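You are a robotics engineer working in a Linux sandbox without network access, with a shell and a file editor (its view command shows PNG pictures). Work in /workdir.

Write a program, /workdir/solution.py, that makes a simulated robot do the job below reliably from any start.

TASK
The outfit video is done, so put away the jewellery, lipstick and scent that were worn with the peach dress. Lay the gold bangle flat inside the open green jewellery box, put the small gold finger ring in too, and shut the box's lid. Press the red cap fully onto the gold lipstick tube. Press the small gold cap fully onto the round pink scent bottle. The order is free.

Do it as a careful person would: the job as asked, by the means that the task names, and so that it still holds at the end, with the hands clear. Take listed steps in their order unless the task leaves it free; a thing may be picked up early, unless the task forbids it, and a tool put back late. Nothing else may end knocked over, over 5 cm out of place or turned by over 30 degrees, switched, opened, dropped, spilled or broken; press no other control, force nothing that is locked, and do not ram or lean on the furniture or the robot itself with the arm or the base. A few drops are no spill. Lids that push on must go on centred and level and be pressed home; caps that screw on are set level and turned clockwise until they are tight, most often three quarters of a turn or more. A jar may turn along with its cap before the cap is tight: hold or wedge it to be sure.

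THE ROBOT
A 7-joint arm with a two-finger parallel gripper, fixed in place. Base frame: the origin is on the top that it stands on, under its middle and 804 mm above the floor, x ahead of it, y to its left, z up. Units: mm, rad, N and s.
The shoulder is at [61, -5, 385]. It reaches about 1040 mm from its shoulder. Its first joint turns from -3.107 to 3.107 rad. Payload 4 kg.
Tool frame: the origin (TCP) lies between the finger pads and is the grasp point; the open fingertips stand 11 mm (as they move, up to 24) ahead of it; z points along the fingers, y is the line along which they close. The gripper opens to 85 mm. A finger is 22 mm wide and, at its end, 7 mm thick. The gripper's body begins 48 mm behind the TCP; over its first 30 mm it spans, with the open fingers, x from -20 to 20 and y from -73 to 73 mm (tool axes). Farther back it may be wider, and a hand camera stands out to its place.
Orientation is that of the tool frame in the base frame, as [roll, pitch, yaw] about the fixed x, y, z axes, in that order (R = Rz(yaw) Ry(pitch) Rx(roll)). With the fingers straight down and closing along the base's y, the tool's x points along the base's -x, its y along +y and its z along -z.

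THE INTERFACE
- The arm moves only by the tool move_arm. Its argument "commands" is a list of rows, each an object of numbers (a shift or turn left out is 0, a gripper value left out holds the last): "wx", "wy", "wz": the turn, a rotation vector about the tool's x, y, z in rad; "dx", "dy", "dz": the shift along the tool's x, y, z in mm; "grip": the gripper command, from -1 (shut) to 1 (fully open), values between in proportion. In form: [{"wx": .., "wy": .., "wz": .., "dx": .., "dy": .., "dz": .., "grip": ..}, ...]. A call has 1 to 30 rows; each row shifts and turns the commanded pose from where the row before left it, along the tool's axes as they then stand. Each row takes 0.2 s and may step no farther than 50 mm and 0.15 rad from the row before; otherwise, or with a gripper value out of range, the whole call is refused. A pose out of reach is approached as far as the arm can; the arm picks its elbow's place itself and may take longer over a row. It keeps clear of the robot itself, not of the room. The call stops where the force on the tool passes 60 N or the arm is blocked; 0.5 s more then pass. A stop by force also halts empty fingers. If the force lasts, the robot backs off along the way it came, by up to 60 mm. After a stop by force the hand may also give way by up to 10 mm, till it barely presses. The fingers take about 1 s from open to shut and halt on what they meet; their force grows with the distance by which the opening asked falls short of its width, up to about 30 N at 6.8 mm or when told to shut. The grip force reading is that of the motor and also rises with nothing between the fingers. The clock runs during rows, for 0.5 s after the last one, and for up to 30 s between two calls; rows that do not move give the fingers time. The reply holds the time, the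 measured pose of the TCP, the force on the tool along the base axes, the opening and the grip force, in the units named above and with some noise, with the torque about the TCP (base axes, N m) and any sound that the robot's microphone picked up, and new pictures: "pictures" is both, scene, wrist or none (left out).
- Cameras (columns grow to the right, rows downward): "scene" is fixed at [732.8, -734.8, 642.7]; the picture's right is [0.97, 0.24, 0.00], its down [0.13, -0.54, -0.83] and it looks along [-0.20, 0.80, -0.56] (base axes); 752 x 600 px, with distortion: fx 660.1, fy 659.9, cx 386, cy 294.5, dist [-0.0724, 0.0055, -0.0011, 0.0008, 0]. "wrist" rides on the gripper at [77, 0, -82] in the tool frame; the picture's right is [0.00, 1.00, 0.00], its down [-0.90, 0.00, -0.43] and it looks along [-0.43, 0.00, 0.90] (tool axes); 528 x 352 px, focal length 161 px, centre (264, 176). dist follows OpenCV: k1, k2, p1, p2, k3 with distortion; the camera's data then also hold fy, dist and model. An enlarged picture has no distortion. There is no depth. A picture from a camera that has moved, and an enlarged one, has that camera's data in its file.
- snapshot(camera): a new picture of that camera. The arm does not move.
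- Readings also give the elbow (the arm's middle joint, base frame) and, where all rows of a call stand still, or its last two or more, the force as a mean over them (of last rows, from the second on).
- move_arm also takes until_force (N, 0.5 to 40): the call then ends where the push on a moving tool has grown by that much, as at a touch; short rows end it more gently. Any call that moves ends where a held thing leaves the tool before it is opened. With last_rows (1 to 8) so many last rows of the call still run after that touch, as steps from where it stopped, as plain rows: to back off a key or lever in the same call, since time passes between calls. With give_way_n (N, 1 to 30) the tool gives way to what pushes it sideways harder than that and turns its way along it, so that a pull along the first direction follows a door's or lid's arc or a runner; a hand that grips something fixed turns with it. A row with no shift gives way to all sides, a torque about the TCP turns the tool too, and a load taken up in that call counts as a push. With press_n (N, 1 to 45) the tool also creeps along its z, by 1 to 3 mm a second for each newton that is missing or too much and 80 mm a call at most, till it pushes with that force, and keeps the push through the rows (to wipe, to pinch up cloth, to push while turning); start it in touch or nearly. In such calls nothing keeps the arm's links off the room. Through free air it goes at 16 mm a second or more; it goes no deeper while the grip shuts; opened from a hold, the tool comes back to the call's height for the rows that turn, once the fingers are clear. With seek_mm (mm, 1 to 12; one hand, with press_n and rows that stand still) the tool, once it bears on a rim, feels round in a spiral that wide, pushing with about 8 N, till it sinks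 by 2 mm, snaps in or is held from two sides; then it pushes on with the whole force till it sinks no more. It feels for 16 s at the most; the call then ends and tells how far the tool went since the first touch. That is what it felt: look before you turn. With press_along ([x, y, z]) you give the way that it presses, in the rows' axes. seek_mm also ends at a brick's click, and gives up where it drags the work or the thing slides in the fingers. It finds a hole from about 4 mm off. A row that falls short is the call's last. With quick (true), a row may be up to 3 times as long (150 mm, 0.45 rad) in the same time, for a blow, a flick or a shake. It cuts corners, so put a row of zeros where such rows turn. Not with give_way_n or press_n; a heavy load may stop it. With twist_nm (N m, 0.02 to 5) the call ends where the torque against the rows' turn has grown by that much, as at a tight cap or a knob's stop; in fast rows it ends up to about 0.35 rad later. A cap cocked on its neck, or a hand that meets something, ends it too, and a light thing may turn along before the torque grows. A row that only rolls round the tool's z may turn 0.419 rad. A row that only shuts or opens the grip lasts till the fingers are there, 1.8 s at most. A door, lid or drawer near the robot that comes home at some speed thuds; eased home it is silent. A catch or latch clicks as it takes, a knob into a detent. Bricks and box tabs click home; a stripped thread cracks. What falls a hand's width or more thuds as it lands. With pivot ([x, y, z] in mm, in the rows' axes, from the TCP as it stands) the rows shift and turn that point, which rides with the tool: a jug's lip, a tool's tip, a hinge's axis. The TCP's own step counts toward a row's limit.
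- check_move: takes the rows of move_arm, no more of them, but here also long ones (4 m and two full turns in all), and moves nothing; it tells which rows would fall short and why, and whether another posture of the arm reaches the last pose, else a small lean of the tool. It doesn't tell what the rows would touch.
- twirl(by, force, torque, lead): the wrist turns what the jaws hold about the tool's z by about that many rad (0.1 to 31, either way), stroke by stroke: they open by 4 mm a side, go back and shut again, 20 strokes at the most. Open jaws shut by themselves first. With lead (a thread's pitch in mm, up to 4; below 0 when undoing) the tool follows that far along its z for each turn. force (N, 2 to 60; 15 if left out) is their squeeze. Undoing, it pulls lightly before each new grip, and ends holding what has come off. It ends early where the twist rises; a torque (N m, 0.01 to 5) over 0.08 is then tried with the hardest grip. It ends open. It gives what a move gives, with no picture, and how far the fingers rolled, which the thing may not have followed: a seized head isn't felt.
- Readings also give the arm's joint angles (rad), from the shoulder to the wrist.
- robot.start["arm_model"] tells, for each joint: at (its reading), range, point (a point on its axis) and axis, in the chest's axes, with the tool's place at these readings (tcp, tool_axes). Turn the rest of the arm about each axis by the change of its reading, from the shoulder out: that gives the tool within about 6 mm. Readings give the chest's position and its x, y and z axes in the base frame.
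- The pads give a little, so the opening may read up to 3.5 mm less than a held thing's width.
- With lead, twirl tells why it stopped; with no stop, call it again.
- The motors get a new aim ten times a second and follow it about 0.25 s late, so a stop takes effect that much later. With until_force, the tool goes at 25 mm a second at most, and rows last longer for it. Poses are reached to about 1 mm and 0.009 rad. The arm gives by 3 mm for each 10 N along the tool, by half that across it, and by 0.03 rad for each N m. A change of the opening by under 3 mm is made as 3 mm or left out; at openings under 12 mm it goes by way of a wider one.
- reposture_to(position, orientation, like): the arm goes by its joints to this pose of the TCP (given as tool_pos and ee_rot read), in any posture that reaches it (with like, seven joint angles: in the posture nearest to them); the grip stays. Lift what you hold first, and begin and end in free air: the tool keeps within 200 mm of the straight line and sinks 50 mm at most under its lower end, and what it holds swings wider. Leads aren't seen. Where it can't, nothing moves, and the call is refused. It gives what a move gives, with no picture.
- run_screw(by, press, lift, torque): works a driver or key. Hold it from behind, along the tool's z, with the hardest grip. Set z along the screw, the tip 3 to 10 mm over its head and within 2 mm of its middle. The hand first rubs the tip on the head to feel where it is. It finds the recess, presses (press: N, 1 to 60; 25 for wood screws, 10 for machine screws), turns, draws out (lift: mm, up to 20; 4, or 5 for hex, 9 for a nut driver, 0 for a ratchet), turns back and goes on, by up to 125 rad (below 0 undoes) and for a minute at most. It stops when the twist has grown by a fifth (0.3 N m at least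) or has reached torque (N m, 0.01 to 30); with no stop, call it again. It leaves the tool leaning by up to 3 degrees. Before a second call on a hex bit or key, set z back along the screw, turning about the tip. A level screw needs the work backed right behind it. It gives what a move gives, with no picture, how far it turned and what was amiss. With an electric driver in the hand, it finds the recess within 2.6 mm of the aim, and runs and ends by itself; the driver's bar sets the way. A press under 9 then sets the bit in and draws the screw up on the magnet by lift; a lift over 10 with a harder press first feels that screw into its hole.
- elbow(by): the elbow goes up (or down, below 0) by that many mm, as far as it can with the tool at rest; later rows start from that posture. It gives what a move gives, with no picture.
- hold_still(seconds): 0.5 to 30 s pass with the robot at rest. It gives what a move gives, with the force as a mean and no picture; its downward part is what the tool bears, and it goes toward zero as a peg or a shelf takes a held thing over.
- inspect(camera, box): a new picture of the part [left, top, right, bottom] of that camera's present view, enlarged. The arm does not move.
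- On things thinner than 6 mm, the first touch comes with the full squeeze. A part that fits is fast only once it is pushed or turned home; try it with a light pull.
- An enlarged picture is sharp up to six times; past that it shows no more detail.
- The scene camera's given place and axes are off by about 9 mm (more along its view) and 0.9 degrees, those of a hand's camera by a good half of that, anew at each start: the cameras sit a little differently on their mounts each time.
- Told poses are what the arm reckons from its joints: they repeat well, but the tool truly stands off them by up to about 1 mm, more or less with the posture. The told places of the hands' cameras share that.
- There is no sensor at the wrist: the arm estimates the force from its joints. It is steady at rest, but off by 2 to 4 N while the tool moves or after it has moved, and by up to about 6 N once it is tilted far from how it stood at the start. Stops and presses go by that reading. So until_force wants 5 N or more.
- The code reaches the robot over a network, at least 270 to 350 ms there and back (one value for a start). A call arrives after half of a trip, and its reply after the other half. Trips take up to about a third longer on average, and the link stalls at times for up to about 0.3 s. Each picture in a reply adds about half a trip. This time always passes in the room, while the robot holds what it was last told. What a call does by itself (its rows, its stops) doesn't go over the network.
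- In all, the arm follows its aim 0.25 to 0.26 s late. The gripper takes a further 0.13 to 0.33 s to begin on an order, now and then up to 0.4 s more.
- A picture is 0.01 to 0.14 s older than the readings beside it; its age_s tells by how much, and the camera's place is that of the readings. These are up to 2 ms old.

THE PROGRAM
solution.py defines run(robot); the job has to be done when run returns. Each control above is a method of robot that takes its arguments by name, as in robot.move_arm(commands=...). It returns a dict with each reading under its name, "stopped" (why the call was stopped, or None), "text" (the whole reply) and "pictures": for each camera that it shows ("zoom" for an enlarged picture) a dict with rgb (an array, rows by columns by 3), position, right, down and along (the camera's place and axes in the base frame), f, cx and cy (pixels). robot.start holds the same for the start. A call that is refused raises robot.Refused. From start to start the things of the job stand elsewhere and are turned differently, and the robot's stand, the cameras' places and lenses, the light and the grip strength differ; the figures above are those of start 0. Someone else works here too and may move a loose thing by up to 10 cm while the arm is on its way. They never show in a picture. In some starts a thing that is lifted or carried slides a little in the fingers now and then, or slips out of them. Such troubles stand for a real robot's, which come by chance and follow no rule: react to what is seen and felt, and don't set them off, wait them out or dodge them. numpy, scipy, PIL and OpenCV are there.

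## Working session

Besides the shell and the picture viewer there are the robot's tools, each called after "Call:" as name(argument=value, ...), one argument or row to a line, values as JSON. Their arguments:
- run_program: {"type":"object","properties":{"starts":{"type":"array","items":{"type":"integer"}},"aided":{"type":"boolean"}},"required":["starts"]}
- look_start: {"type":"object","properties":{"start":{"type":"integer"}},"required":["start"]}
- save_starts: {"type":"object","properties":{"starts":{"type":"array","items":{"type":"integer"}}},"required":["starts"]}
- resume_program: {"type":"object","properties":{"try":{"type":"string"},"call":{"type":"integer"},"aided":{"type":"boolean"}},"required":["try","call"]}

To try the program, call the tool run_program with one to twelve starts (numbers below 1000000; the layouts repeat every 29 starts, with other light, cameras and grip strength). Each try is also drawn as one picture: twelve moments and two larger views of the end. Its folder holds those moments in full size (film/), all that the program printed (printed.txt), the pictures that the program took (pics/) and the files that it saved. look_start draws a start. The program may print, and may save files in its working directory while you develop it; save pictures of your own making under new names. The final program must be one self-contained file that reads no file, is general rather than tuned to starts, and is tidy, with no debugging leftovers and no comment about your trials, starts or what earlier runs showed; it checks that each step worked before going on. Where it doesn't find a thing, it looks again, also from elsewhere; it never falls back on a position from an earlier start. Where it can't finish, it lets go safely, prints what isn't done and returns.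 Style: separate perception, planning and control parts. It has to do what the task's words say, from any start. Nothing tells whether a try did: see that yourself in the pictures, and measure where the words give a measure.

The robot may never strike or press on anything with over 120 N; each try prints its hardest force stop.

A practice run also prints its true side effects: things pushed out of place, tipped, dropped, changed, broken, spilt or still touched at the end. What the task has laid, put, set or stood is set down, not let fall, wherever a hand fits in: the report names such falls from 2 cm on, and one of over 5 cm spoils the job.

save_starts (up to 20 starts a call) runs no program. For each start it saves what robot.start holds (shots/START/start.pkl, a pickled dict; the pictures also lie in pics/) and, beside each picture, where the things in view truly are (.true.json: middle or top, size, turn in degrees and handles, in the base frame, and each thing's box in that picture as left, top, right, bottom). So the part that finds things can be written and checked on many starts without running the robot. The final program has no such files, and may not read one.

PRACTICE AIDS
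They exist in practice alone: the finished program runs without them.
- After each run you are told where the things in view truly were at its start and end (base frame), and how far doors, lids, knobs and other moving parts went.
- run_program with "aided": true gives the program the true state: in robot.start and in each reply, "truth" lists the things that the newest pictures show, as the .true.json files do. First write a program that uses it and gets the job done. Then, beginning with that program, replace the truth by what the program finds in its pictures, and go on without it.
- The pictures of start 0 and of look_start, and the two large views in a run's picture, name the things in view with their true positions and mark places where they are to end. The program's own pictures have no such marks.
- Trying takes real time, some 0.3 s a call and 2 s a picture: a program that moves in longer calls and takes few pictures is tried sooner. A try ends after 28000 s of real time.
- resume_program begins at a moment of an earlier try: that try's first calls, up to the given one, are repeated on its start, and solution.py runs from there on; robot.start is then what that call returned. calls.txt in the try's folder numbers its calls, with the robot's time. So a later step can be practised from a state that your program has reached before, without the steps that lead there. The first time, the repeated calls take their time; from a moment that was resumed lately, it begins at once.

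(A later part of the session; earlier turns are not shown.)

Call:
run_program(
  starts=[324,325,326,327,328,329,330,331,332,333,334,335],
  aided=true,
)

```text
start 324: the program ran to its end; ended at 462 s after 298 calls; force stops 0; side effects: none; picture: runs/052_start324/film.png
truly, at the start (base frame, mm): bangle middle [662.0, -235.0, -1.0], turned -37.0 degrees; jewellery box top [617.0, 25.0, 2.0], turned 40.0 degrees; ring middle [680.0, -129.0, -2.0], turned 36.0 degrees; jewellery box middle [617.0, 25.0, 21.0], turned 40.0 degrees; jewellery box lid middle [670.0, 70.0, 105.0], turned to 100.0 degrees (shut 0.0, open 100.0); red lipstick middle [404.0, 260.0, 28.0], turned -77.0 degrees; rose scent bottle middle [776.0, -242.0, 31.0], turned 35.0 degrees; polish lid middle [410.0, -170.0, 11.0], turned 135.0 degrees; polish tin middle [410.0, -170.0, 4.0], turned 135.0 degrees; polish dauber middle [354.0, -99.0, 33.0], turned 135.0 degrees; shoe brush middle [301.0, -194.0, 16.0], turned 140.0 degrees; boot lace end middle [209.0, -412.0, 177.0]; boot lace end middle [154.0, -357.0, 177.0]; boot lace end middle [135.0, -331.0, 177.0]; laced boot middle [192.0, -377.0, 114.0], turned -135.0 degrees; rose scent cap middle [841.0, -233.0, 7.0], turned 135.0 degrees
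truly, at the end (base frame, mm): jewellery box middle [617.0, 27.0, 21.0], turned 40.0 degrees; jewellery box lid middle [614.0, 25.0, 52.0], turned to -0.0 degrees (shut 0.0, open 100.0); red lipstick middle [403.0, 259.0, 28.0], turned -78.0 degrees; rose scent bottle middle [777.0, -242.0, 31.0], turned 35.0 degrees; rose scent cap middle [777.0, -242.0, 63.0], turned 121.0 degrees; polish lid middle [410.0, -170.0, 11.0], turned 135.0 degrees; polish tin middle [410.0, -170.0, 4.0], turned 135.0 degrees; polish dauber middle [354.0, -99.0, 33.0], turned 135.0 degrees; shoe brush middle [301.0, -194.0, 16.0], turned 140.0 degrees; right yoke tassel cord middle [733.0, -626.0, 1.0]
truly, parts that move: jewellery box lid turns from 0 (shut) to 100 (open) degrees: 100 at the start, -0 to 100 on the way, -0 at the end; third bench drawer slides from 0 (shut) to 340 (open) mm: -0 at the start, -0 to -0 on the way, -0 at the end; fourth bench drawer slides from 0 (shut) to 340 (open) mm: 0 at the start, 0 to 0 on the way, 0 at the end
All done.

start 325: the program ran to its end; ended at 528 s after 343 calls; force stops 0; side effects: none; picture: runs/052_start325/film.png
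truly, at the start (base frame, mm): bangle middle [718.0, -151.0, -1.0], turned 92.0 degrees; jewellery box top [557.0, 112.0, 2.0], turned 73.0 degrees; ring middle [614.0, -42.0, -2.0], turned -33.0 degrees; jewellery box middle [557.0, 112.0, 21.0], turned 73.0 degrees; jewellery box lid middle [577.0, 178.0, 105.0], turned to 100.0 degrees (shut 0.0, open 100.0); red lipstick middle [369.0, 27.0, 28.0], turned -138.0 degrees; rose scent bottle middle [817.0, -349.0, 31.0], turned -80.0 degrees; red lipstick cap middle [346.0, 247.0, 16.0], turned 135.0 degrees; polish dauber middle [389.0, -64.0, 33.0], turned 135.0 degrees
truly, at the end (base frame, mm): jewellery box middle [558.0, 113.0, 21.0], turned 73.0 degrees; jewellery box lid middle [556.0, 109.0, 52.0], turned to -0.0 degrees (shut 0.0, open 100.0); red lipstick middle [368.0, 27.0, 28.0], turned -138.0 degrees; rose scent bottle middle [816.0, -348.0, 31.0], turned -80.0 degrees; rose scent cap middle [816.0, -348.0, 63.0], turned 120.0 degrees; right yoke tassel cord middle [768.0, -590.0, 1.0]; second bench drawer middle [873.0, -389.0, -131.0], slid to 0.0 (shut 0.0, open 340.0); right neck tassel cord middle [735.0, -658.0, 1.0]; polish lid middle [445.0, -134.0, 11.0], turned 135.0 degrees; left neck tassel cord middle [698.0, -681.0, 1.0]; polish tin middle [445.0, -134.0, 4.0], turned 135.0 degrees; left yoke tassel cord middle [635.0, -717.0, 1.0]; shoe brush middle [336.0, -159.0, 16.0], turned 140.0 degrees
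truly, parts that move: jewellery box lid turns from 0 (shut) to 100 (open) degrees: 100 at the start, -0 to 100 on the way, -0 at the end; second bench drawer slides from 0 (shut) to 340 (open) mm: 0 at the start, 0 to 0 on the way, 0 at the end; third bench drawer slides from 0 (shut) to 340 (open) mm: -0 at the start, -0 to -0 on the way, -0 at the end; fourth bench drawer slides from 0 (shut) to 340 (open) mm: 0 at the start, 0 to 0 on the way, 0 at the end
Setback: the arm stopped in row 4: the held thing left the tool; the commanded pose is now the measured one.
All done.

start 326: the program ran to its end; ended at 499 s after 315 calls; force stops 0; side effects: none; picture: runs/052_start326/film.png
truly, at the start (base frame, mm): bangle middle [547.0, 414.0, -1.0], turned 13.0 degrees; jewellery box top [298.0, 331.0, 2.0], turned 95.0 degrees; ring middle [627.0, 335.0, -2.0], turned -97.0 degrees; jewellery box middle [298.0, 331.0, 21.0], turned 95.0 degrees; jewellery box lid middle [292.0, 400.0, 105.0], turned to 100.0 degrees (shut 0.0, open 100.0); red lipstick middle [294.0, 433.0, 28.0], turned -71.0 degrees; rose scent bottle middle [860.0, 278.0, 31.0], turned -136.0 degrees; polish lid middle [360.0, 120.0, 11.0], turned 180.0 degrees; polish tin middle [360.0, 120.0, 4.0], turned 180.0 degrees; polish dauber middle [270.0, 130.0, 33.0], turned 180.0 degrees; rose scent cap middle [710.0, 380.0, 7.0], turned 180.0 degrees
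truly, at the end (base frame, mm): jewellery box middle [297.0, 333.0, 21.0], turned 95.0 degrees; jewellery box lid middle [298.0, 329.0, 52.0], turned to -0.0 degrees (shut 0.0, open 100.0); red lipstick middle [294.0, 433.0, 28.0], turned -71.0 degrees; rose scent bottle middle [859.0, 278.0, 31.0], turned -136.0 degrees; rose scent cap middle [859.0, 278.0, 63.0], turned 120.0 degrees; right yoke tassel cord middle [911.0, 25.0, 1.0]; second bench drawer middle [843.0, 242.0, -131.0], slid to 0.0 (shut 0.0, open 340.0); right neck tassel cord middle [935.0, -46.0, 1.0]; left neck tassel cord middle [925.0, -88.0, 1.0]; left yoke tassel cord middle [906.0, -158.0, 1.0]
truly, parts that move: jewellery box lid turns from 0 (shut) to 100 (open) degrees: 100 at the start, -0 to 100 on the way, -0 at the end; second bench drawer slides from 0 (shut) to 340 (open) mm: 0 at the start, 0 to 0 on the way, 0 at the end; third bench drawer slides from 0 (shut) to 340 (open) mm: -0 at the start, -0 to -0 on the way, -0 at the end; fourth bench drawer slides from 0 (shut) to 340 (open) mm: 0 at the start, 0 to 0 on the way, 0 at the end
All done.

start 327: the program ran to its end; ended at 517 s after 336 calls; force stops 0; side effects: none; picture: runs/052_start327/film.png
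truly, at the start (base frame, mm): bangle middle [470.0, 60.0, 3.0], turned 108.0 degrees; jewellery box top [703.0, -35.0, 6.0], turned -177.0 degrees; ring middle [392.0, 76.0, 2.0], turned 52.0 degrees; jewellery box middle [703.0, -35.0, 25.0], turned -177.0 degrees; jewellery box lid middle [634.0, -39.0, 109.0], turned to 100.0 degrees (shut 0.0, open 100.0); red lipstick middle [956.0, 91.0, 32.0], turned -141.0 degrees; rose scent bottle middle [304.0, 82.0, 35.0], turned -165.0 degrees; rose scent cap middle [290.0, -80.0, 11.0], turned 0.0 degrees; polish lid middle [640.0, 180.0, 15.0], turned 0.0 degrees
truly, at the end (base frame, mm): jewellery box middle [699.0, -35.0, 25.0], turned -177.0 degrees; jewellery box lid middle [703.0, -35.0, 56.0], turned to -0.0 degrees (shut 0.0, open 100.0); rose scent bottle middle [304.0, 82.0, 35.0], turned -165.0 degrees; rose scent cap middle [304.0, 82.0, 67.0], turned -15.0 degrees; right yoke tassel cord middle [89.0, 274.0, 5.0]; right neck tassel cord middle [65.0, 346.0, 5.0]; polish lid middle [640.0, 180.0, 15.0], turned 0.0 degrees; left neck tassel cord middle [75.0, 388.0, 5.0]
truly, parts that move: jewellery box lid turns from 0 (shut) to 100 (open) degrees: 100 at the start, -0 to 100 on the way, -0 at the end
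All done.

start 328: the program ran to its end; ended at 448 s after 309 calls; force stops 0; side effects: none; picture: runs/052_start328/film.png
truly, at the start (base frame, mm): bangle middle [769.0, -199.0, -1.0], turned 12.0 degrees; jewellery box top [532.0, 37.0, 2.0], turned 126.0 degrees; ring middle [590.0, -97.0, -2.0], turned -110.0 degrees; jewellery box middle [532.0, 37.0, 21.0], turned 126.0 degrees; jewellery box lid middle [491.0, 93.0, 105.0], turned to 100.0 degrees (shut 0.0, open 100.0); red lipstick middle [373.0, -70.0, 28.0], turned 62.0 degrees; rose scent bottle middle [822.0, -393.0, 31.0], turned -135.0 degrees; polish lid middle [445.0, -205.0, 11.0], turned 135.0 degrees; polish dauber middle [389.0, -134.0, 33.0], turned 135.0 degrees; polish tin middle [445.0, -205.0, 4.0], turned 135.0 degrees; shoe brush middle [336.0, -230.0, 16.0], turned 140.0 degrees; boot lace end middle [244.0, -447.0, 177.0]; boot lace end middle [189.0, -392.0, 177.0]; boot lace end middle [170.0, -366.0, 177.0]
truly, at the end (base frame, mm): jewellery box middle [531.0, 40.0, 21.0], turned 126.0 degrees; jewellery box lid middle [533.0, 37.0, 52.0], turned to -0.0 degrees (shut 0.0, open 100.0); red lipstick middle [373.0, -70.0, 28.0], turned 62.0 degrees; rose scent bottle middle [822.0, -393.0, 31.0], turned -135.0 degrees; rose scent cap middle [822.0, -393.0, 63.0], turned 121.0 degrees; second bench drawer middle [873.0, -460.0, -131.0], slid to 0.0 (shut 0.0, open 340.0); right yoke tassel cord middle [768.0, -661.0, 1.0]; polish lid middle [445.0, -205.0, 11.0], turned 135.0 degrees; polish tin middle [445.0, -205.0, 4.0], turned 135.0 degrees; right neck tassel cord middle [735.0, -729.0, 1.0]; left neck tassel cord middle [698.0, -751.0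, 1.0]; left yoke tassel cord middle [635.0, -787.0, 1.0]; polish dauber middle [389.0, -134.0, 33.0], turned 135.0 degrees; third bench drawer middle [516.0, -103.0, -131.0], slid to -0.0 (shut 0.0, open 340.0); shoe brush middle [336.0, -230.0, 16.0], turned 140.0 degrees
truly, parts that move: jewellery box lid turns from 0 (shut) to 100 (open) degrees: 100 at the start, 0 to 100 on the way, -0 at the end; second bench drawer slides from 0 (shut) to 340 (open) mm: 0 at the start, 0 to 0 on the way, 0 at the end; third bench drawer slides from 0 (shut) to 340 (open) mm: -0 at the start, -0 to -0 on the way, -0 at the end; fourth bench drawer slides from 0 (shut) to 340 (open) mm: 0 at the start, 0 to 0 on the way, 0 at the end
All done.

start 329: the program ran to its end; ended at 474 s after 304 calls; force stops 0; side effects: none; picture: runs/052_start329/film.png
truly, at the start (base frame, mm): bangle middle [746.0, -155.0, -1.0], turned 166.0 degrees; jewellery box top [529.0, 14.0, 2.0], turned 99.0 degrees; ring middle [581.0, -110.0, -2.0], turned -14.0 degrees; jewellery box middle [529.0, 14.0, 21.0], turned 99.0 degrees; jewellery box lid middle [518.0, 83.0, 105.0], turned to 100.0 degrees (shut 0.0, open 100.0); red lipstick middle [307.0, 119.0, 28.0], turned 126.0 degrees; rose scent bottle middle [895.0, -310.0, 31.0], turned -161.0 degrees; boot lace end middle [224.0, -357.0, 177.0]; boot lace end middle [205.0, -331.0, 177.0]; boot lace end middle [280.0, -412.0, 177.0]; shoe brush middle [371.0, -194.0, 16.0], turned 140.0 degrees; laced boot middle [263.0, -377.0, 114.0], turned -135.0 degrees; laced boot middle [185.0, -292.0, 114.0], turned -135.0 degrees; polish lid middle [481.0, -170.0, 11.0], turned 135.0 degrees; polish dauber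 middle [424.0, -99.0, 33.0], turned 135.0 degrees; polish tin middle [481.0, -170.0, 4.0], turned 135.0 degrees
truly, at the end (base frame, mm): jewellery box middle [527.0, 16.0, 21.0], turned 99.0 degrees; jewellery box lid middle [527.0, 12.0, 52.0], turned to -0.0 degrees (shut 0.0, open 100.0); red lipstick middle [307.0, 119.0, 28.0], turned 127.0 degrees; rose scent bottle middle [895.0, -310.0, 31.0], turned -161.0 degrees; rose scent cap middle [895.0, -310.0, 63.0], turned 149.0 degrees; right yoke tassel cord middle [804.0, -626.0, 1.0]; polish lid middle [481.0, -170.0, 11.0], turned 135.0 degrees; polish tin middle [481.0, -170.0, 4.0], turned 135.0 degrees; right neck tassel cord middle [770.0, -694.0, 1.0]; left neck tassel cord middle [734.0, -716.0, 1.0]
truly, parts that move: jewellery box lid turns from 0 (shut) to 100 (open) degrees: 100 at the start, -0 to 100 on the way, -0 at the end
All done.

start 330: the program ran to its end; ended at 467 s after 313 calls; force stops 0; side effects: ring was let fall 3 cm into its place; picture: runs/052_start330/film.png
truly, at the start (base frame, mm): bangle middle [718.0, -18.0, -1.0], turned -142.0 degrees; jewellery box top [404.0, 143.0, 2.0], turned -141.0 degrees; ring middle [713.0, -171.0, -2.0], turned -26.0 degrees; jewellery box middle [404.0, 143.0, 21.0], turned -141.0 degrees; jewellery box lid middle [351.0, 99.0, 105.0], turned to 100.0 degrees (shut 0.0, open 100.0); red lipstick middle [368.0, 347.0, 28.0], turned -170.0 degrees; rose scent bottle middle [800.0, -153.0, 31.0], turned -14.0 degrees; red lipstick cap middle [346.0, 247.0, 16.0], turned 135.0 degrees; polish dauber middle [389.0, -64.0, 33.0], turned 135.0 degrees
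truly, at the end (base frame, mm): jewellery box middle [403.0, 142.0, 21.0], turned -141.0 degrees; jewellery box lid middle [406.0, 144.0, 52.0], turned to -0.0 degrees (shut 0.0, open 100.0); red lipstick middle [368.0, 347.0, 28.0], turned -170.0 degrees; rose scent bottle middle [800.0, -153.0, 31.0], turned -14.0 degrees; rose scent cap middle [800.0, -153.0, 63.0], turned 105.0 degrees; third bench drawer middle [516.0, -32.0, -131.0], slid to -0.0 (shut 0.0, open 340.0); shoe brush middle [336.0, -159.0, 16.0], turned 140.0 degrees; second bench drawer middle [873.0, -389.0, -131.0], slid to 0.0 (shut 0.0, open 340.0)
truly, parts that move: jewellery box lid turns from 0 (shut) to 100 (open) degrees: 100 at the start, -0 to 100 on the way, -0 at the end; third bench drawer slides from 0 (shut) to 340 (open) mm: -0 at the start, -0 to -0 on the way, -0 at the end; second bench drawer slides from 0 (shut) to 340 (open) mm: 0 at the start, 0 to 0 on the way, 0 at the end; fourth bench drawer slides from 0 (shut) to 340 (open) mm: 0 at the start, 0 to 0 on the way, 0 at the end
Setback: the ring slipped out.
All done.

start 331: the program ran to its end; ended at 553 s after 332 calls; force stops 0; side effects: none; picture: runs/052_start331/film.png
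truly, at the start (base frame, mm): bangle middle [672.0, 397.0, 3.0], turned -95.0 degrees; jewellery box top [371.0, 370.0, 6.0], turned -35.0 degrees; ring middle [648.0, 216.0, 2.0], turned -66.0 degrees; jewellery box middle [371.0, 370.0, 25.0], turned -35.0 degrees; jewellery box lid middle [428.0, 330.0, 109.0], turned to 100.0 degrees (shut 0.0, open 100.0); red lipstick middle [189.0, 213.0, 32.0], turned 59.0 degrees; rose scent bottle middle [920.0, 421.0, 35.0], turned -178.0 degrees; polish dauber middle [320.0, 130.0, 37.0], turned 180.0 degrees; red lipstick cap middle [70.0, 320.0, 20.0], turned 180.0 degrees; polish lid middle [410.0, 120.0, 15.0], turned 180.0 degrees; polish tin middle [410.0, 120.0, 8.0], turned 180.0 degrees
truly, at the end (base frame, mm): jewellery box middle [373.0, 369.0, 25.0], turned -35.0 degrees; jewellery box lid middle [370.0, 371.0, 56.0], turned to -0.0 degrees (shut 0.0, open 100.0); red lipstick middle [189.0, 212.0, 32.0], turned 59.0 degrees; rose scent bottle middle [919.0, 421.0, 35.0], turned -178.0 degrees; polish lid middle [410.0, 120.0, 15.0], turned 180.0 degrees; polish tin middle [410.0, 120.0, 8.0], turned 180.0 degrees; polish dauber middle [320.0, 130.0, 37.0], turned 180.0 degrees; shoe brush middle [350.0, 25.0, 20.0], turned -175.0 degrees; boot lace end middle [439.0, -194.0, 181.0]; red lipstick cap middle [189.0, 212.0, 49.0], turned 150.0 degrees; boot lace end middle [361.0, -194.0, 181.0]
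truly, parts that move: jewellery box lid turns from 0 (shut) to 100 (open) degrees: 100 at the start, -0 to 100 on the way, -0 at the end; second bench drawer slides from 0 (shut) to 340 (open) mm: 0 at the start, 0 to 0 on the way, 0 at the end; third bench drawer slides from 0 (shut) to 340 (open) mm: -0 at the start, -0 to -0 on the way, -0 at the end; fourth bench drawer slides from 0 (shut) to 340 (open) mm: 0 at the start, 0 to 0 on the way, 0 at the end
All done.

start 332: the program ran to its end; ended at 449 s after 302 calls; force stops 0; side effects: none; picture: runs/052_start332/film.png
truly, at the start (base frame, mm): bangle middle [607.0, -169.0, -1.0], turned -139.0 degrees; jewellery box top [583.0, 7.0, 2.0], turned 169.0 degrees; ring middle [770.0, -114.0, -2.0], turned 45.0 degrees; jewellery box middle [583.0, 7.0, 21.0], turned 169.0 degrees; jewellery box lid middle [515.0, 21.0, 105.0], turned to 100.0 degrees (shut 0.0, open 100.0); red lipstick middle [238.0, 326.0, 28.0], turned -35.0 degrees; rose scent bottle middle [847.0, -379.0, 31.0], turned -153.0 degrees; polish dauber middle [354.0, -99.0, 33.0], turned 135.0 degrees; polish lid middle [410.0, -170.0, 11.0], turned 135.0 degrees; polish tin middle [410.0, -170.0, 4.0], turned 135.0 degrees; shoe brush middle [301.0, -194.0, 16.0], turned 140.0 degrees
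truly, at the end (base frame, mm): jewellery box middle [580.0, 8.0, 21.0], turned 169.0 degrees; jewellery box lid middle [584.0, 7.0, 52.0], turned to -0.0 degrees (shut 0.0, open 100.0); red lipstick middle [238.0, 326.0, 28.0], turned -35.0 degrees; rose scent bottle middle [848.0, -379.0, 31.0], turned -153.0 degrees; rose scent cap middle [848.0, -379.0, 63.0], turned 90.0 degrees; second bench drawer middle [838.0, -424.0, -131.0], slid to 0.0 (shut 0.0, open 340.0); right yoke tassel cord middle [733.0, -626.0, 1.0]; right neck tassel cord middle [700.0, -694.0, 1.0]; left neck tassel cord middle [663.0, -716.0, 1.0]; polish lid middle [410.0, -170.0, 11.0], turned 135.0 degrees; polish tin middle [410.0, -170.0, 4.0], turned 135.0 degrees; left yoke tassel cord middle [599.0, -752.0, 1.0]
truly, parts that move: jewellery box lid turns from 0 (shut) to 100 (open) degrees: 100 at the start, -0 to 100 on the way, -0 at the end; second bench drawer slides from 0 (shut) to 340 (open) mm: 0 at the start, 0 to 0 on the way, 0 at the end; fourth bench drawer slides from 0 (shut) to 340 (open) mm: 0 at the start, 0 to 0 on the way, 0 at the end; third bench drawer slides from 0 (shut) to 340 (open) mm: -0 at the start, -0 to -0 on the way, -0 at the end
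All done.

start 333: the program ran to its end; ended at 583 s after 359 calls; force stops 0; side effects: none; picture: runs/052_start333/film.png
truly, at the start (base frame, mm): bangle middle [800.0, -308.0, -1.0], turned -71.0 degrees; jewellery box top [616.0, -91.0, 2.0], turned -126.0 degrees; ring middle [619.0, -317.0, -2.0], turned 123.0 degrees; jewellery box middle [616.0, -91.0, 21.0], turned -126.0 degrees; jewellery box lid middle [576.0, -148.0, 105.0], turned to 100.0 degrees (shut 0.0, open 100.0); red lipstick middle [150.0, 332.0, 28.0], turned -72.0 degrees; rose scent bottle middle [659.0, -253.0, 31.0], turned 49.0 degrees; boot lace end middle [138.0, -412.0, 177.0]; polish lid middle [339.0, -170.0, 11.0], turned 135.0 degrees; boot lace end middle [83.0, -357.0, 177.0]; polish tin middle [339.0, -170.0, 4.0], turned 135.0 degrees; shoe brush middle [230.0, -194.0, 16.0], turned 140.0 degrees; laced boot middle [121.0, -377.0, 114.0], turned -135.0 degrees; polish dauber middle [283.0, -99.0, 33.0], turned 135.0 degrees
truly, at the end (base frame, mm): jewellery box middle [616.0, -93.0, 21.0], turned -125.0 degrees; jewellery box lid middle [618.0, -90.0, 52.0], turned to -0.0 degrees (shut 0.0, open 100.0); red lipstick middle [150.0, 331.0, 28.0], turned -72.0 degrees; rose scent bottle middle [602.0, -276.0, 31.0], turned 36.0 degrees; rose scent cap middle [602.0, -276.0, 63.0], turned 120.0 degrees; polish lid middle [339.0, -170.0, 11.0], turned 135.0 degrees; polish dauber middle [283.0, -99.0, 33.0], turned 135.0 degrees; shoe brush middle [230.0, -194.0, 16.0], turned 140.0 degrees; third bench drawer middle [410.0, -67.0, -131.0], slid to -0.0 (shut 0.0, open 340.0); second bench drawer middle [767.0, -424.0, -131.0], slid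 to 0.0 (shut 0.0, open 340.0); boot lace end middle [138.0, -412.0, 177.0]; right yoke tassel cord middle [662.0, -626.0, 1.0]
truly, parts that move: jewellery box lid turns from 0 (shut) to 100 (open) degrees: 100 at the start, -0 to 100 on the way, -0 at the end; fourth bench drawer slides from 0 (shut) to 340 (open) mm: 0 at the start, 0 to 0 on the way, 0 at the end; second bench drawer slides from 0 (shut) to 340 (open) mm: 0 at the start, 0 to 0 on the way, 0 at the end; third bench drawer slides from 0 (shut) to 340 (open) mm: -0 at the start, -0 to -0 on the way, -0 at the end
Setback: the arm stopped in row 17: the held thing left the tool; the commanded pose is now the measured one.
Setback: the scent bottle has been moved.
All done.

start 334: the program ran to its end; ended at 559 s after 336 calls; force stops 0; side effects: none; picture: runs/052_start334/film.png
truly, at the start (base frame, mm): bangle middle [479.0, -89.0, 3.0], turned 107.0 degrees; jewellery box top [661.0, 49.0, 6.0], turned -108.0 degrees; ring middle [616.0, -69.0, 2.0], turned -79.0 degrees; jewellery box middle [661.0, 49.0, 25.0], turned -108.0 degrees; jewellery box lid middle [640.0, -17.0, 109.0], turned to 100.0 degrees (shut 0.0, open 100.0); red lipstick middle [828.0, 30.0, 32.0], turned 166.0 degrees; rose scent bottle middle [468.0, 3.0, 35.0], turned 6.0 degrees; rose scent cap middle [290.0, -80.0, 11.0], turned 0.0 degrees
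truly, at the end (base frame, mm): jewellery box middle [660.0, 46.0, 25.0], turned -108.0 degrees; jewellery box lid middle [661.0, 50.0, 56.0], turned to -0.0 degrees (shut 0.0, open 100.0); red lipstick middle [829.0, 30.0, 32.0], turned 166.0 degrees; rose scent bottle middle [467.0, 3.0, 35.0], turned 6.0 degrees; rose scent cap middle [467.0, 3.0, 67.0], turned -30.0 degrees; polish lid middle [640.0, 180.0, 15.0], turned 0.0 degrees; polish tin middle [640.0, 180.0, 8.0], turned 0.0 degrees; third bench drawer middle [663.0, 58.0, -127.0], slid to -0.0 (shut 0.0, open 340.0); polish dauber middle [730.0, 170.0, 37.0], turned 0.0 degrees; second bench drawer middle [158.0, 58.0, -127.0], slid to 0.0 (shut 0.0, open 340.0); red lipstick cap middle [829.0, 30.0, 49.0], turned 60.0 degrees; shoe brush middle [700.0, 275.0, 20.0], turned 5.0 degrees
truly, parts that move: jewellery box lid turns from 0 (shut) to 100 (open) degrees: 100 at the start, -0 to 100 on the way, -0 at the end; third bench drawer slides from 0 (shut) to 340 (open) mm: -0 at the start, -0 to -0 on the way, -0 at the end; second bench drawer slides from 0 (shut) to 340 (open) mm: 0 at the start, 0 to 0 on the way, 0 at the end; fourth bench drawer slides from 0 (shut) to 340 (open) mm: 0 at the start, 0 to 0 on the way, 0 at the end
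All done.

start 335: the program ran to its end; ended at 525 s after 318 calls; force stops 0; side effects: none; picture: runs/052_start335/film.png
truly, at the start (base frame, mm): bangle middle [612.0, -212.0, -1.0], turned -43.0 degrees; jewellery box top [400.0, -10.0, 2.0], turned -49.0 degrees; ring middle [595.0, -71.0, -2.0], turned 77.0 degrees; jewellery box middle [400.0, -10.0, 21.0], turned -49.0 degrees; jewellery box lid middle [446.0, -62.0, 105.0], turned to 100.0 degrees (shut 0.0, open 100.0); red lipstick middle [301.0, 98.0, 28.0], turned -5.0 degrees; rose scent bottle middle [687.0, -342.0, 31.0], turned -99.0 degrees; boot lace end middle [138.0, -412.0, 177.0]; boot lace end middle [83.0, -357.0, 177.0]; polish lid middle [339.0, -170.0, 11.0], turned 135.0 degrees; polish tin middle [339.0, -170.0, 4.0], turned 135.0 degrees; shoe brush middle [230.0, -194.0, 16.0], turned 140.0 degrees; laced boot middle [121.0, -377.0, 114.0], turned -135.0 degrees; polish dauber middle [283.0, -99.0, 33.0], turned 135.0 degrees; laced boot middle [43.0, -292.0, 114.0], turned -135.0 degrees; glass spray middle [-28.0, -339.0, 553.0], turned 135.0 degrees
truly, at the end (base frame, mm): jewellery box middle [403.0, -11.0, 21.0], turned -49.0 degrees; jewellery box lid middle [400.0, -9.0, 52.0], turned to -0.0 degrees (shut 0.0, open 100.0); red lipstick middle [301.0, 98.0, 28.0], turned -5.0 degrees; rose scent bottle middle [688.0, -342.0, 31.0], turned -99.0 degrees; rose scent cap middle [688.0, -342.0, 63.0], turned 120.0 degrees; right yoke tassel cord middle [662.0, -626.0, 1.0]; polish lid middle [339.0, -170.0, 11.0], turned 135.0 degrees; polish tin middle [339.0, -170.0, 4.0], turned 135.0 degrees; right neck tassel cord middle [629.0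, -694.0, 1.0]; left neck tassel cord middle [592.0, -716.0, 1.0]; polish dauber middle [283.0, -99.0, 33.0], turned 135.0 degrees; shoe brush middle [230.0, -194.0, 16.0], turned 140.0 degrees; left yoke tassel cord middle [529.0, -752.0, 1.0]
truly, parts that move: jewellery box lid turns from 0 (shut) to 100 (open) degrees: 100 at the start, -0 to 100 on the way, -0 at the end; third bench drawer slides from 0 (shut) to 340 (open) mm: -0 at the start, -0 to -0 on the way, -0 at the end
All done.
```

```bash
cd /workdir; cat > dev/ends.py <<'E'
import sys,glob,re
for f in sorted(glob.glob('runs/%s_*/log.txt'%sys.argv[1])):
    L=open(f).read().split('\n'); out=[]
    for n in ('red lipstick cap','rose scent cap','bangle','ring'):
        l=[x for x in L if 'TRUTH '+n+' [' in x]
        out.append(n[-6:]+' '+(l[-1].split('->')[1].strip() if l else '?'))
    print(f.split('/')[1][-3:],' | '.join(out),'snaps',sum('< press home' in x for x in L),'rims',sum('< press rim' in x for x in L),'stuck',sum('< press stuck' in x for x in L))
E
python dev/ends.py 052; awk '/> bring ring/{f=1} f' runs/052_start330/log.txt | grep -v watch | cut -c1-210 | sed -n '22,75p'
```

```text
324 ck cap ? | nt cap ? | bangle ? | ring ? snaps 2 rims 0 stuck 0
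325 ck cap ? | nt cap ? | bangle ? | ring [568.0, 103.0, 4.0] tilt 0 snaps 2 rims 0 stuck 0
326 ck cap ? | nt cap ? | bangle ? | ring ? snaps 2 rims 0 stuck 0
327 ck cap ? | nt cap ? | bangle [701.0, -21.0, 9.0] tilt 0 | ring [702.0, -21.0, 8.0] tilt 0 snaps 2 rims 1 stuck 0
328 ck cap ? | nt cap ? | bangle ? | ring ? snaps 2 rims 0 stuck 0
329 ck cap ? | nt cap ? | bangle ? | ring ? snaps 2 rims 0 stuck 0
330 ck cap ? | nt cap ? | bangle [393.0, 152.0, 5.0] tilt 0 | ring [398.0, 152.0, 4.0] tilt 0 snaps 2 rims 0 stuck 0
331 ck cap ? | nt cap ? | bangle ? | ring ? snaps 2 rims 0 stuck 0
332 ck cap ? | nt cap ? | bangle ? | ring ? snaps 2 rims 0 stuck 0
333 ck cap ? | nt cap ? | bangle [802.0, -311.0, -1.0] tilt 0 | ring ? snaps 2 rims 0 stuck 0
334 ck cap ? | nt cap ? | bangle ? | ring [673.0, 39.0, 8.0] tilt 0 snaps 2 rims 3 stuck 0
335 ck cap ? | nt cap ? | bangle ? | ring ? snaps 2 rims 2 stuck 0
   #117 t 203.0 rows 6   [713.1, -168.7, 40.3] [3.142, 0.0, -0.004] f [-0.5, 0.7, -0.6] w 37.6 q [-0.2  1.3  0.1  0.8 -0.1  1.   0.3]  
   #118 t 204.0 rows 1   [711.8, -170.8, 39.1] [-3.133, -0.002, 0.005] f [0.2, 0.6, 0.1] w 37.6 q [-0.2  1.3  0.1  0.8 -0.1  1.   0.3]  
> sees_in_place #119 cpu 20
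   #120 fit ring 1 sup 1.00 [ 712.17 -170.64   -4.15] moved [ 0.02  0.07 -0.39] rot [0. 0. 0.]  ERR [-0.83  0.36 -0.25] tilt 0
   #121 t 207.4 rows 5  F [711.8, -170.1, 19.0] [-3.141, 0.0, -0.002] f [1.8, 0.2, 1.3] w 37.6 q [-0.2  1.3  0.1  0.8 -0.1  1.   0.3]  stopped in row 5: the force on the tool changed by as much as was asked; th
   #122 t 208.8 rows 1 g=-1.00  [712.3, -170.1, 20.1] [-3.141, -0.002, -0.002] f [2.9, 0.4, 2.4] w 24.8 q [-0.2  1.3  0.1  0.8 -0.1  1.   0.3]  
   #124 fit ring 1 sup 0.98 [ 0.53  0.16 23.45] moved [ 0.   -0.46  0.  ] rot [0. 0. 0.]  INHAND
   #124 fit ring 1 sup 1.00 [ 0.78  0.21 23.5 ] moved [0.23 0.04 0.05] rot [-0.08  0.38 -0.42]  INHAND
   #125 REL ring [ 0.4   0.56 22.  ] believed [ 0.54  0.16 21.55] tilt 0 
   #125 t 211.1 rows 1   [711.6, -170.4, 38.0] [3.14, 0.0, -0.002] f [2.5, 1.0, -0.3] w 24.8 q [-0.2  1.3  0.1  0.8 -0.1  1.   0.3]  
   #127 t 216.3 rows 17   [497.4, 66.0, 74.0] [-3.14, -0.002, 0.679] f [-0.6, 0.3, -0.7] w 24.8 q [ 0.1  0.8 -0.   1.9  0.1  0.4  0.5]  
> sees_in_place #127 cpu 21
   #128 fit jewellery box 1 sup 0.51 [403.26 142.08  -3.96] moved [-0.84 -1.52 -0.2 ] rot [ 0.    0.   -1.04] lid 99.8 ERR [-0.74 -0.92  0.04] tilt 0
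   #129 fit ring 1 sup 1.00 [ 0.48  0.2  23.87] moved [-0.28 -0.    0.37] rot [ 0.09 -0.68 -0.44]  INHAND
   #130 t 220.2 rows 10   [395.3, 154.6, 74.0] [3.141, 0.0, 0.677] f [1.0, -0.3, -0.2] w 24.8 q [ 0.4  0.8  0.   2.1 -0.   0.2  0.3]  
> set_down #130 cpu 21
   #131 REL ring [ 1.13  3.93 42.19] believed [ 0.54  0.16 21.55] tilt 0 SLID
   #131 t 222.1 rows 13  F [395.7, 154.3, 46.2] [-3.14, 0.0, 0.677] f [0.7, 0.1, -1.3] w 0.0 q [ 0.4  0.8 -0.   2.1  0.   0.2  0.3]  stopped in row 7: the held thing left the tool; the commanded pose is now the
< set_down SETBACK the ring slipped out
< stow SETBACK the ring slipped out
> withdraw #131 cpu 21
   #132 t 223.6 rows 3   [395.6, 154.0, 100.2] [3.141, -0.002, 0.679] f [0.1, 0.7, -0.4] w 0.0 q [ 0.4  0.7 -0.   2.1  0.   0.3  0.2]  
> stow ring #132 cpu 21
> locate ring #132 cpu 21
> search ring #132 cpu 21
   #134 t 227.2 rows 11   [426.7, 172.1, 243.5] [-3.135, 0.175, 0.435] f [0.4, -0.4, 0.6] w 0.0 q [ 0.5  0.5  0.1  1.7 -0.   1.1  0. ]  
   #135 detect ring [(0.6, [396.0, 152.0, -2.0]), (0.42, [410.0, 158.0, 36.0])]
   #136 interpret (array([398.02, 152.35,   3.32]), 'axis', array([0., 0., 1.]), 'ERR [-0.98  0.35 -0.68] tilt 0')
   #138 t 233.0 rows 13   [426.7, 152.9, 124.7] [3.134, 0.522, -0.106] f [-1.4, 0.0, 0.8] w 0.0 q [ 0.3  0.9  0.1  1.5 -0.3  1.2 -0.2]  
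   #141 t 238.3 rows 17   [395.0, 161.6, 128.0] [-3.14, 0.346, 1.469] f [1.6, 0.8, -0.3] w 0.0 q [ 0.6  0.7 -0.   1.9  0.4  0.8  0.5]  
   #142 interpret (array([398.38, 152.51,   4.21]), 'axis', array([0., 0., 1.]), 'ERR [-0.62  0.51  0.21] tilt 0')
> lay_again #142 cpu 24
> is_stowed ring #142 cpu 24
   #144 t 242.6 rows elbow   [395.0, 161.5, 127.9] [-3.14, 0.346, 1.469] f [1.5, 0.9, -0.3] w 0.0 q [ 0.6  0.7 -0.   1.9  0.4  0.8  0.5]  
   #145 t 244.2 rows 4   [361.8, 171.8, 142.6] [-3.14, 0.346, 1.469] f [0.1, 1.3, -2.3] w 0.0 q [ 0.7  0.7 -0.1  2.   0.4  0.8  0.4]  
   #147 t 245.8 rows elbow   [361.9, 171.7, 142.4] [-3.14, 0.346, 1.469] f [0.1, 1.2, -2.3] w 0.0 q [ 0.7  0.7 -0.1  2.   0.4  0.8  0.4]  
   #148 t 247.9 rows 6   [430.4, 165.2, 140.8] [-3.138, 0.346, 1.468] f [0.1, 0.8, -0.1] w 0.0 q [ 0.6  0.8 -0.1  1.8  0.4  0.9  0.6]  
   #149 interpret (array([398.35, 152.54,   4.36]), 'axis', array([0., 0., 1.]), 'ERR [-0.65  0.54  0.36] tilt 0')
> withdraw #149 cpu 25
> shut_lid jewellery box #149 cpu 25
> locate jewellery box #149 cpu 25
> search jewellery box #149 cpu 25
   #151 t 250.3 rows elbow   [431.3, 165.3, 140.9] [-3.14, 0.346, 1.47] f [0.1, 0.5, -0.6] w 0.0 q [ 0.6  0.8 -0.1  1.8  0.4  0.9  0.6]  
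   #152 t 255.1 rows 20   [464.2, 173.0, 384.9] [-3.142, 0.171, 0.398] f [0.9, -0.7, 0.6] w 0.0 q [ 0.4  0.5  0.1  1.3 -0.   1.5  0. ]  
   #153 detect jewellery box [(0.59, [400.0, 141.0, 33.0]), (0.37, [351.0, 51.0, 33.0])]
   #154 fit jewellery box 1 sup 0.65 [403.55 142.91  -4.48] moved [ 2.13  1.02 -0.73] rot [ 0.    0.   -6.08] lid 99.7 ERR [-0.45 -0.09 -0.48] tilt 0
> is_stowed bangle #154 cpu 26
   #156 t 261.1 rows 12   [368.2, 184.9, 144.0] [-3.14, 0.176, 0.398] f [0.2, 0.0, -0.9] w 0.0 q [ 0.6  0.6  0.   2.  -0.1  0.7 -0.1]  
   #158 t 263.7 rows 6   [397.7, 120.6, 144.0] [-3.142, 0.168, 0.396] f [0.0, -0.5, -0.4] w 0.0 q [ 0.4  0.6  0.1  2.  -0.   0.7  0.1]  
   #159 interpret (array([393.55, 152.29,   5.33]), 'axis', array([0., 0., 1.]), 'ERR [-0.45  0.29  0.33] tilt 0')
> is_stowed ring #159 cpu 27
   #161 t 267.2 rows 6   [364.6, 180.4, 114.4] [3.142, 0.177, 0.428] f [0.1, 0.9, -0.1] w 0.0 q [ 0.5  0.7  0.   2.  -0.1  0.6 -0. ]  
   #163 t 269.7 rows 6   [392.7, 116.2, 113.9] [-3.14, 0.176, 0.421] f [-0.1, 0.7, 0.1] w 0.0 q [ 0.4  0.7  0.   2.  -0.   0.6  0.1]  
   #164 interpret (array([398.37, 152.45,   4.19]), 'axis', array([0., 0., 1.]), 'ERR [-0.63  0.45  0.19] tilt 0')
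```

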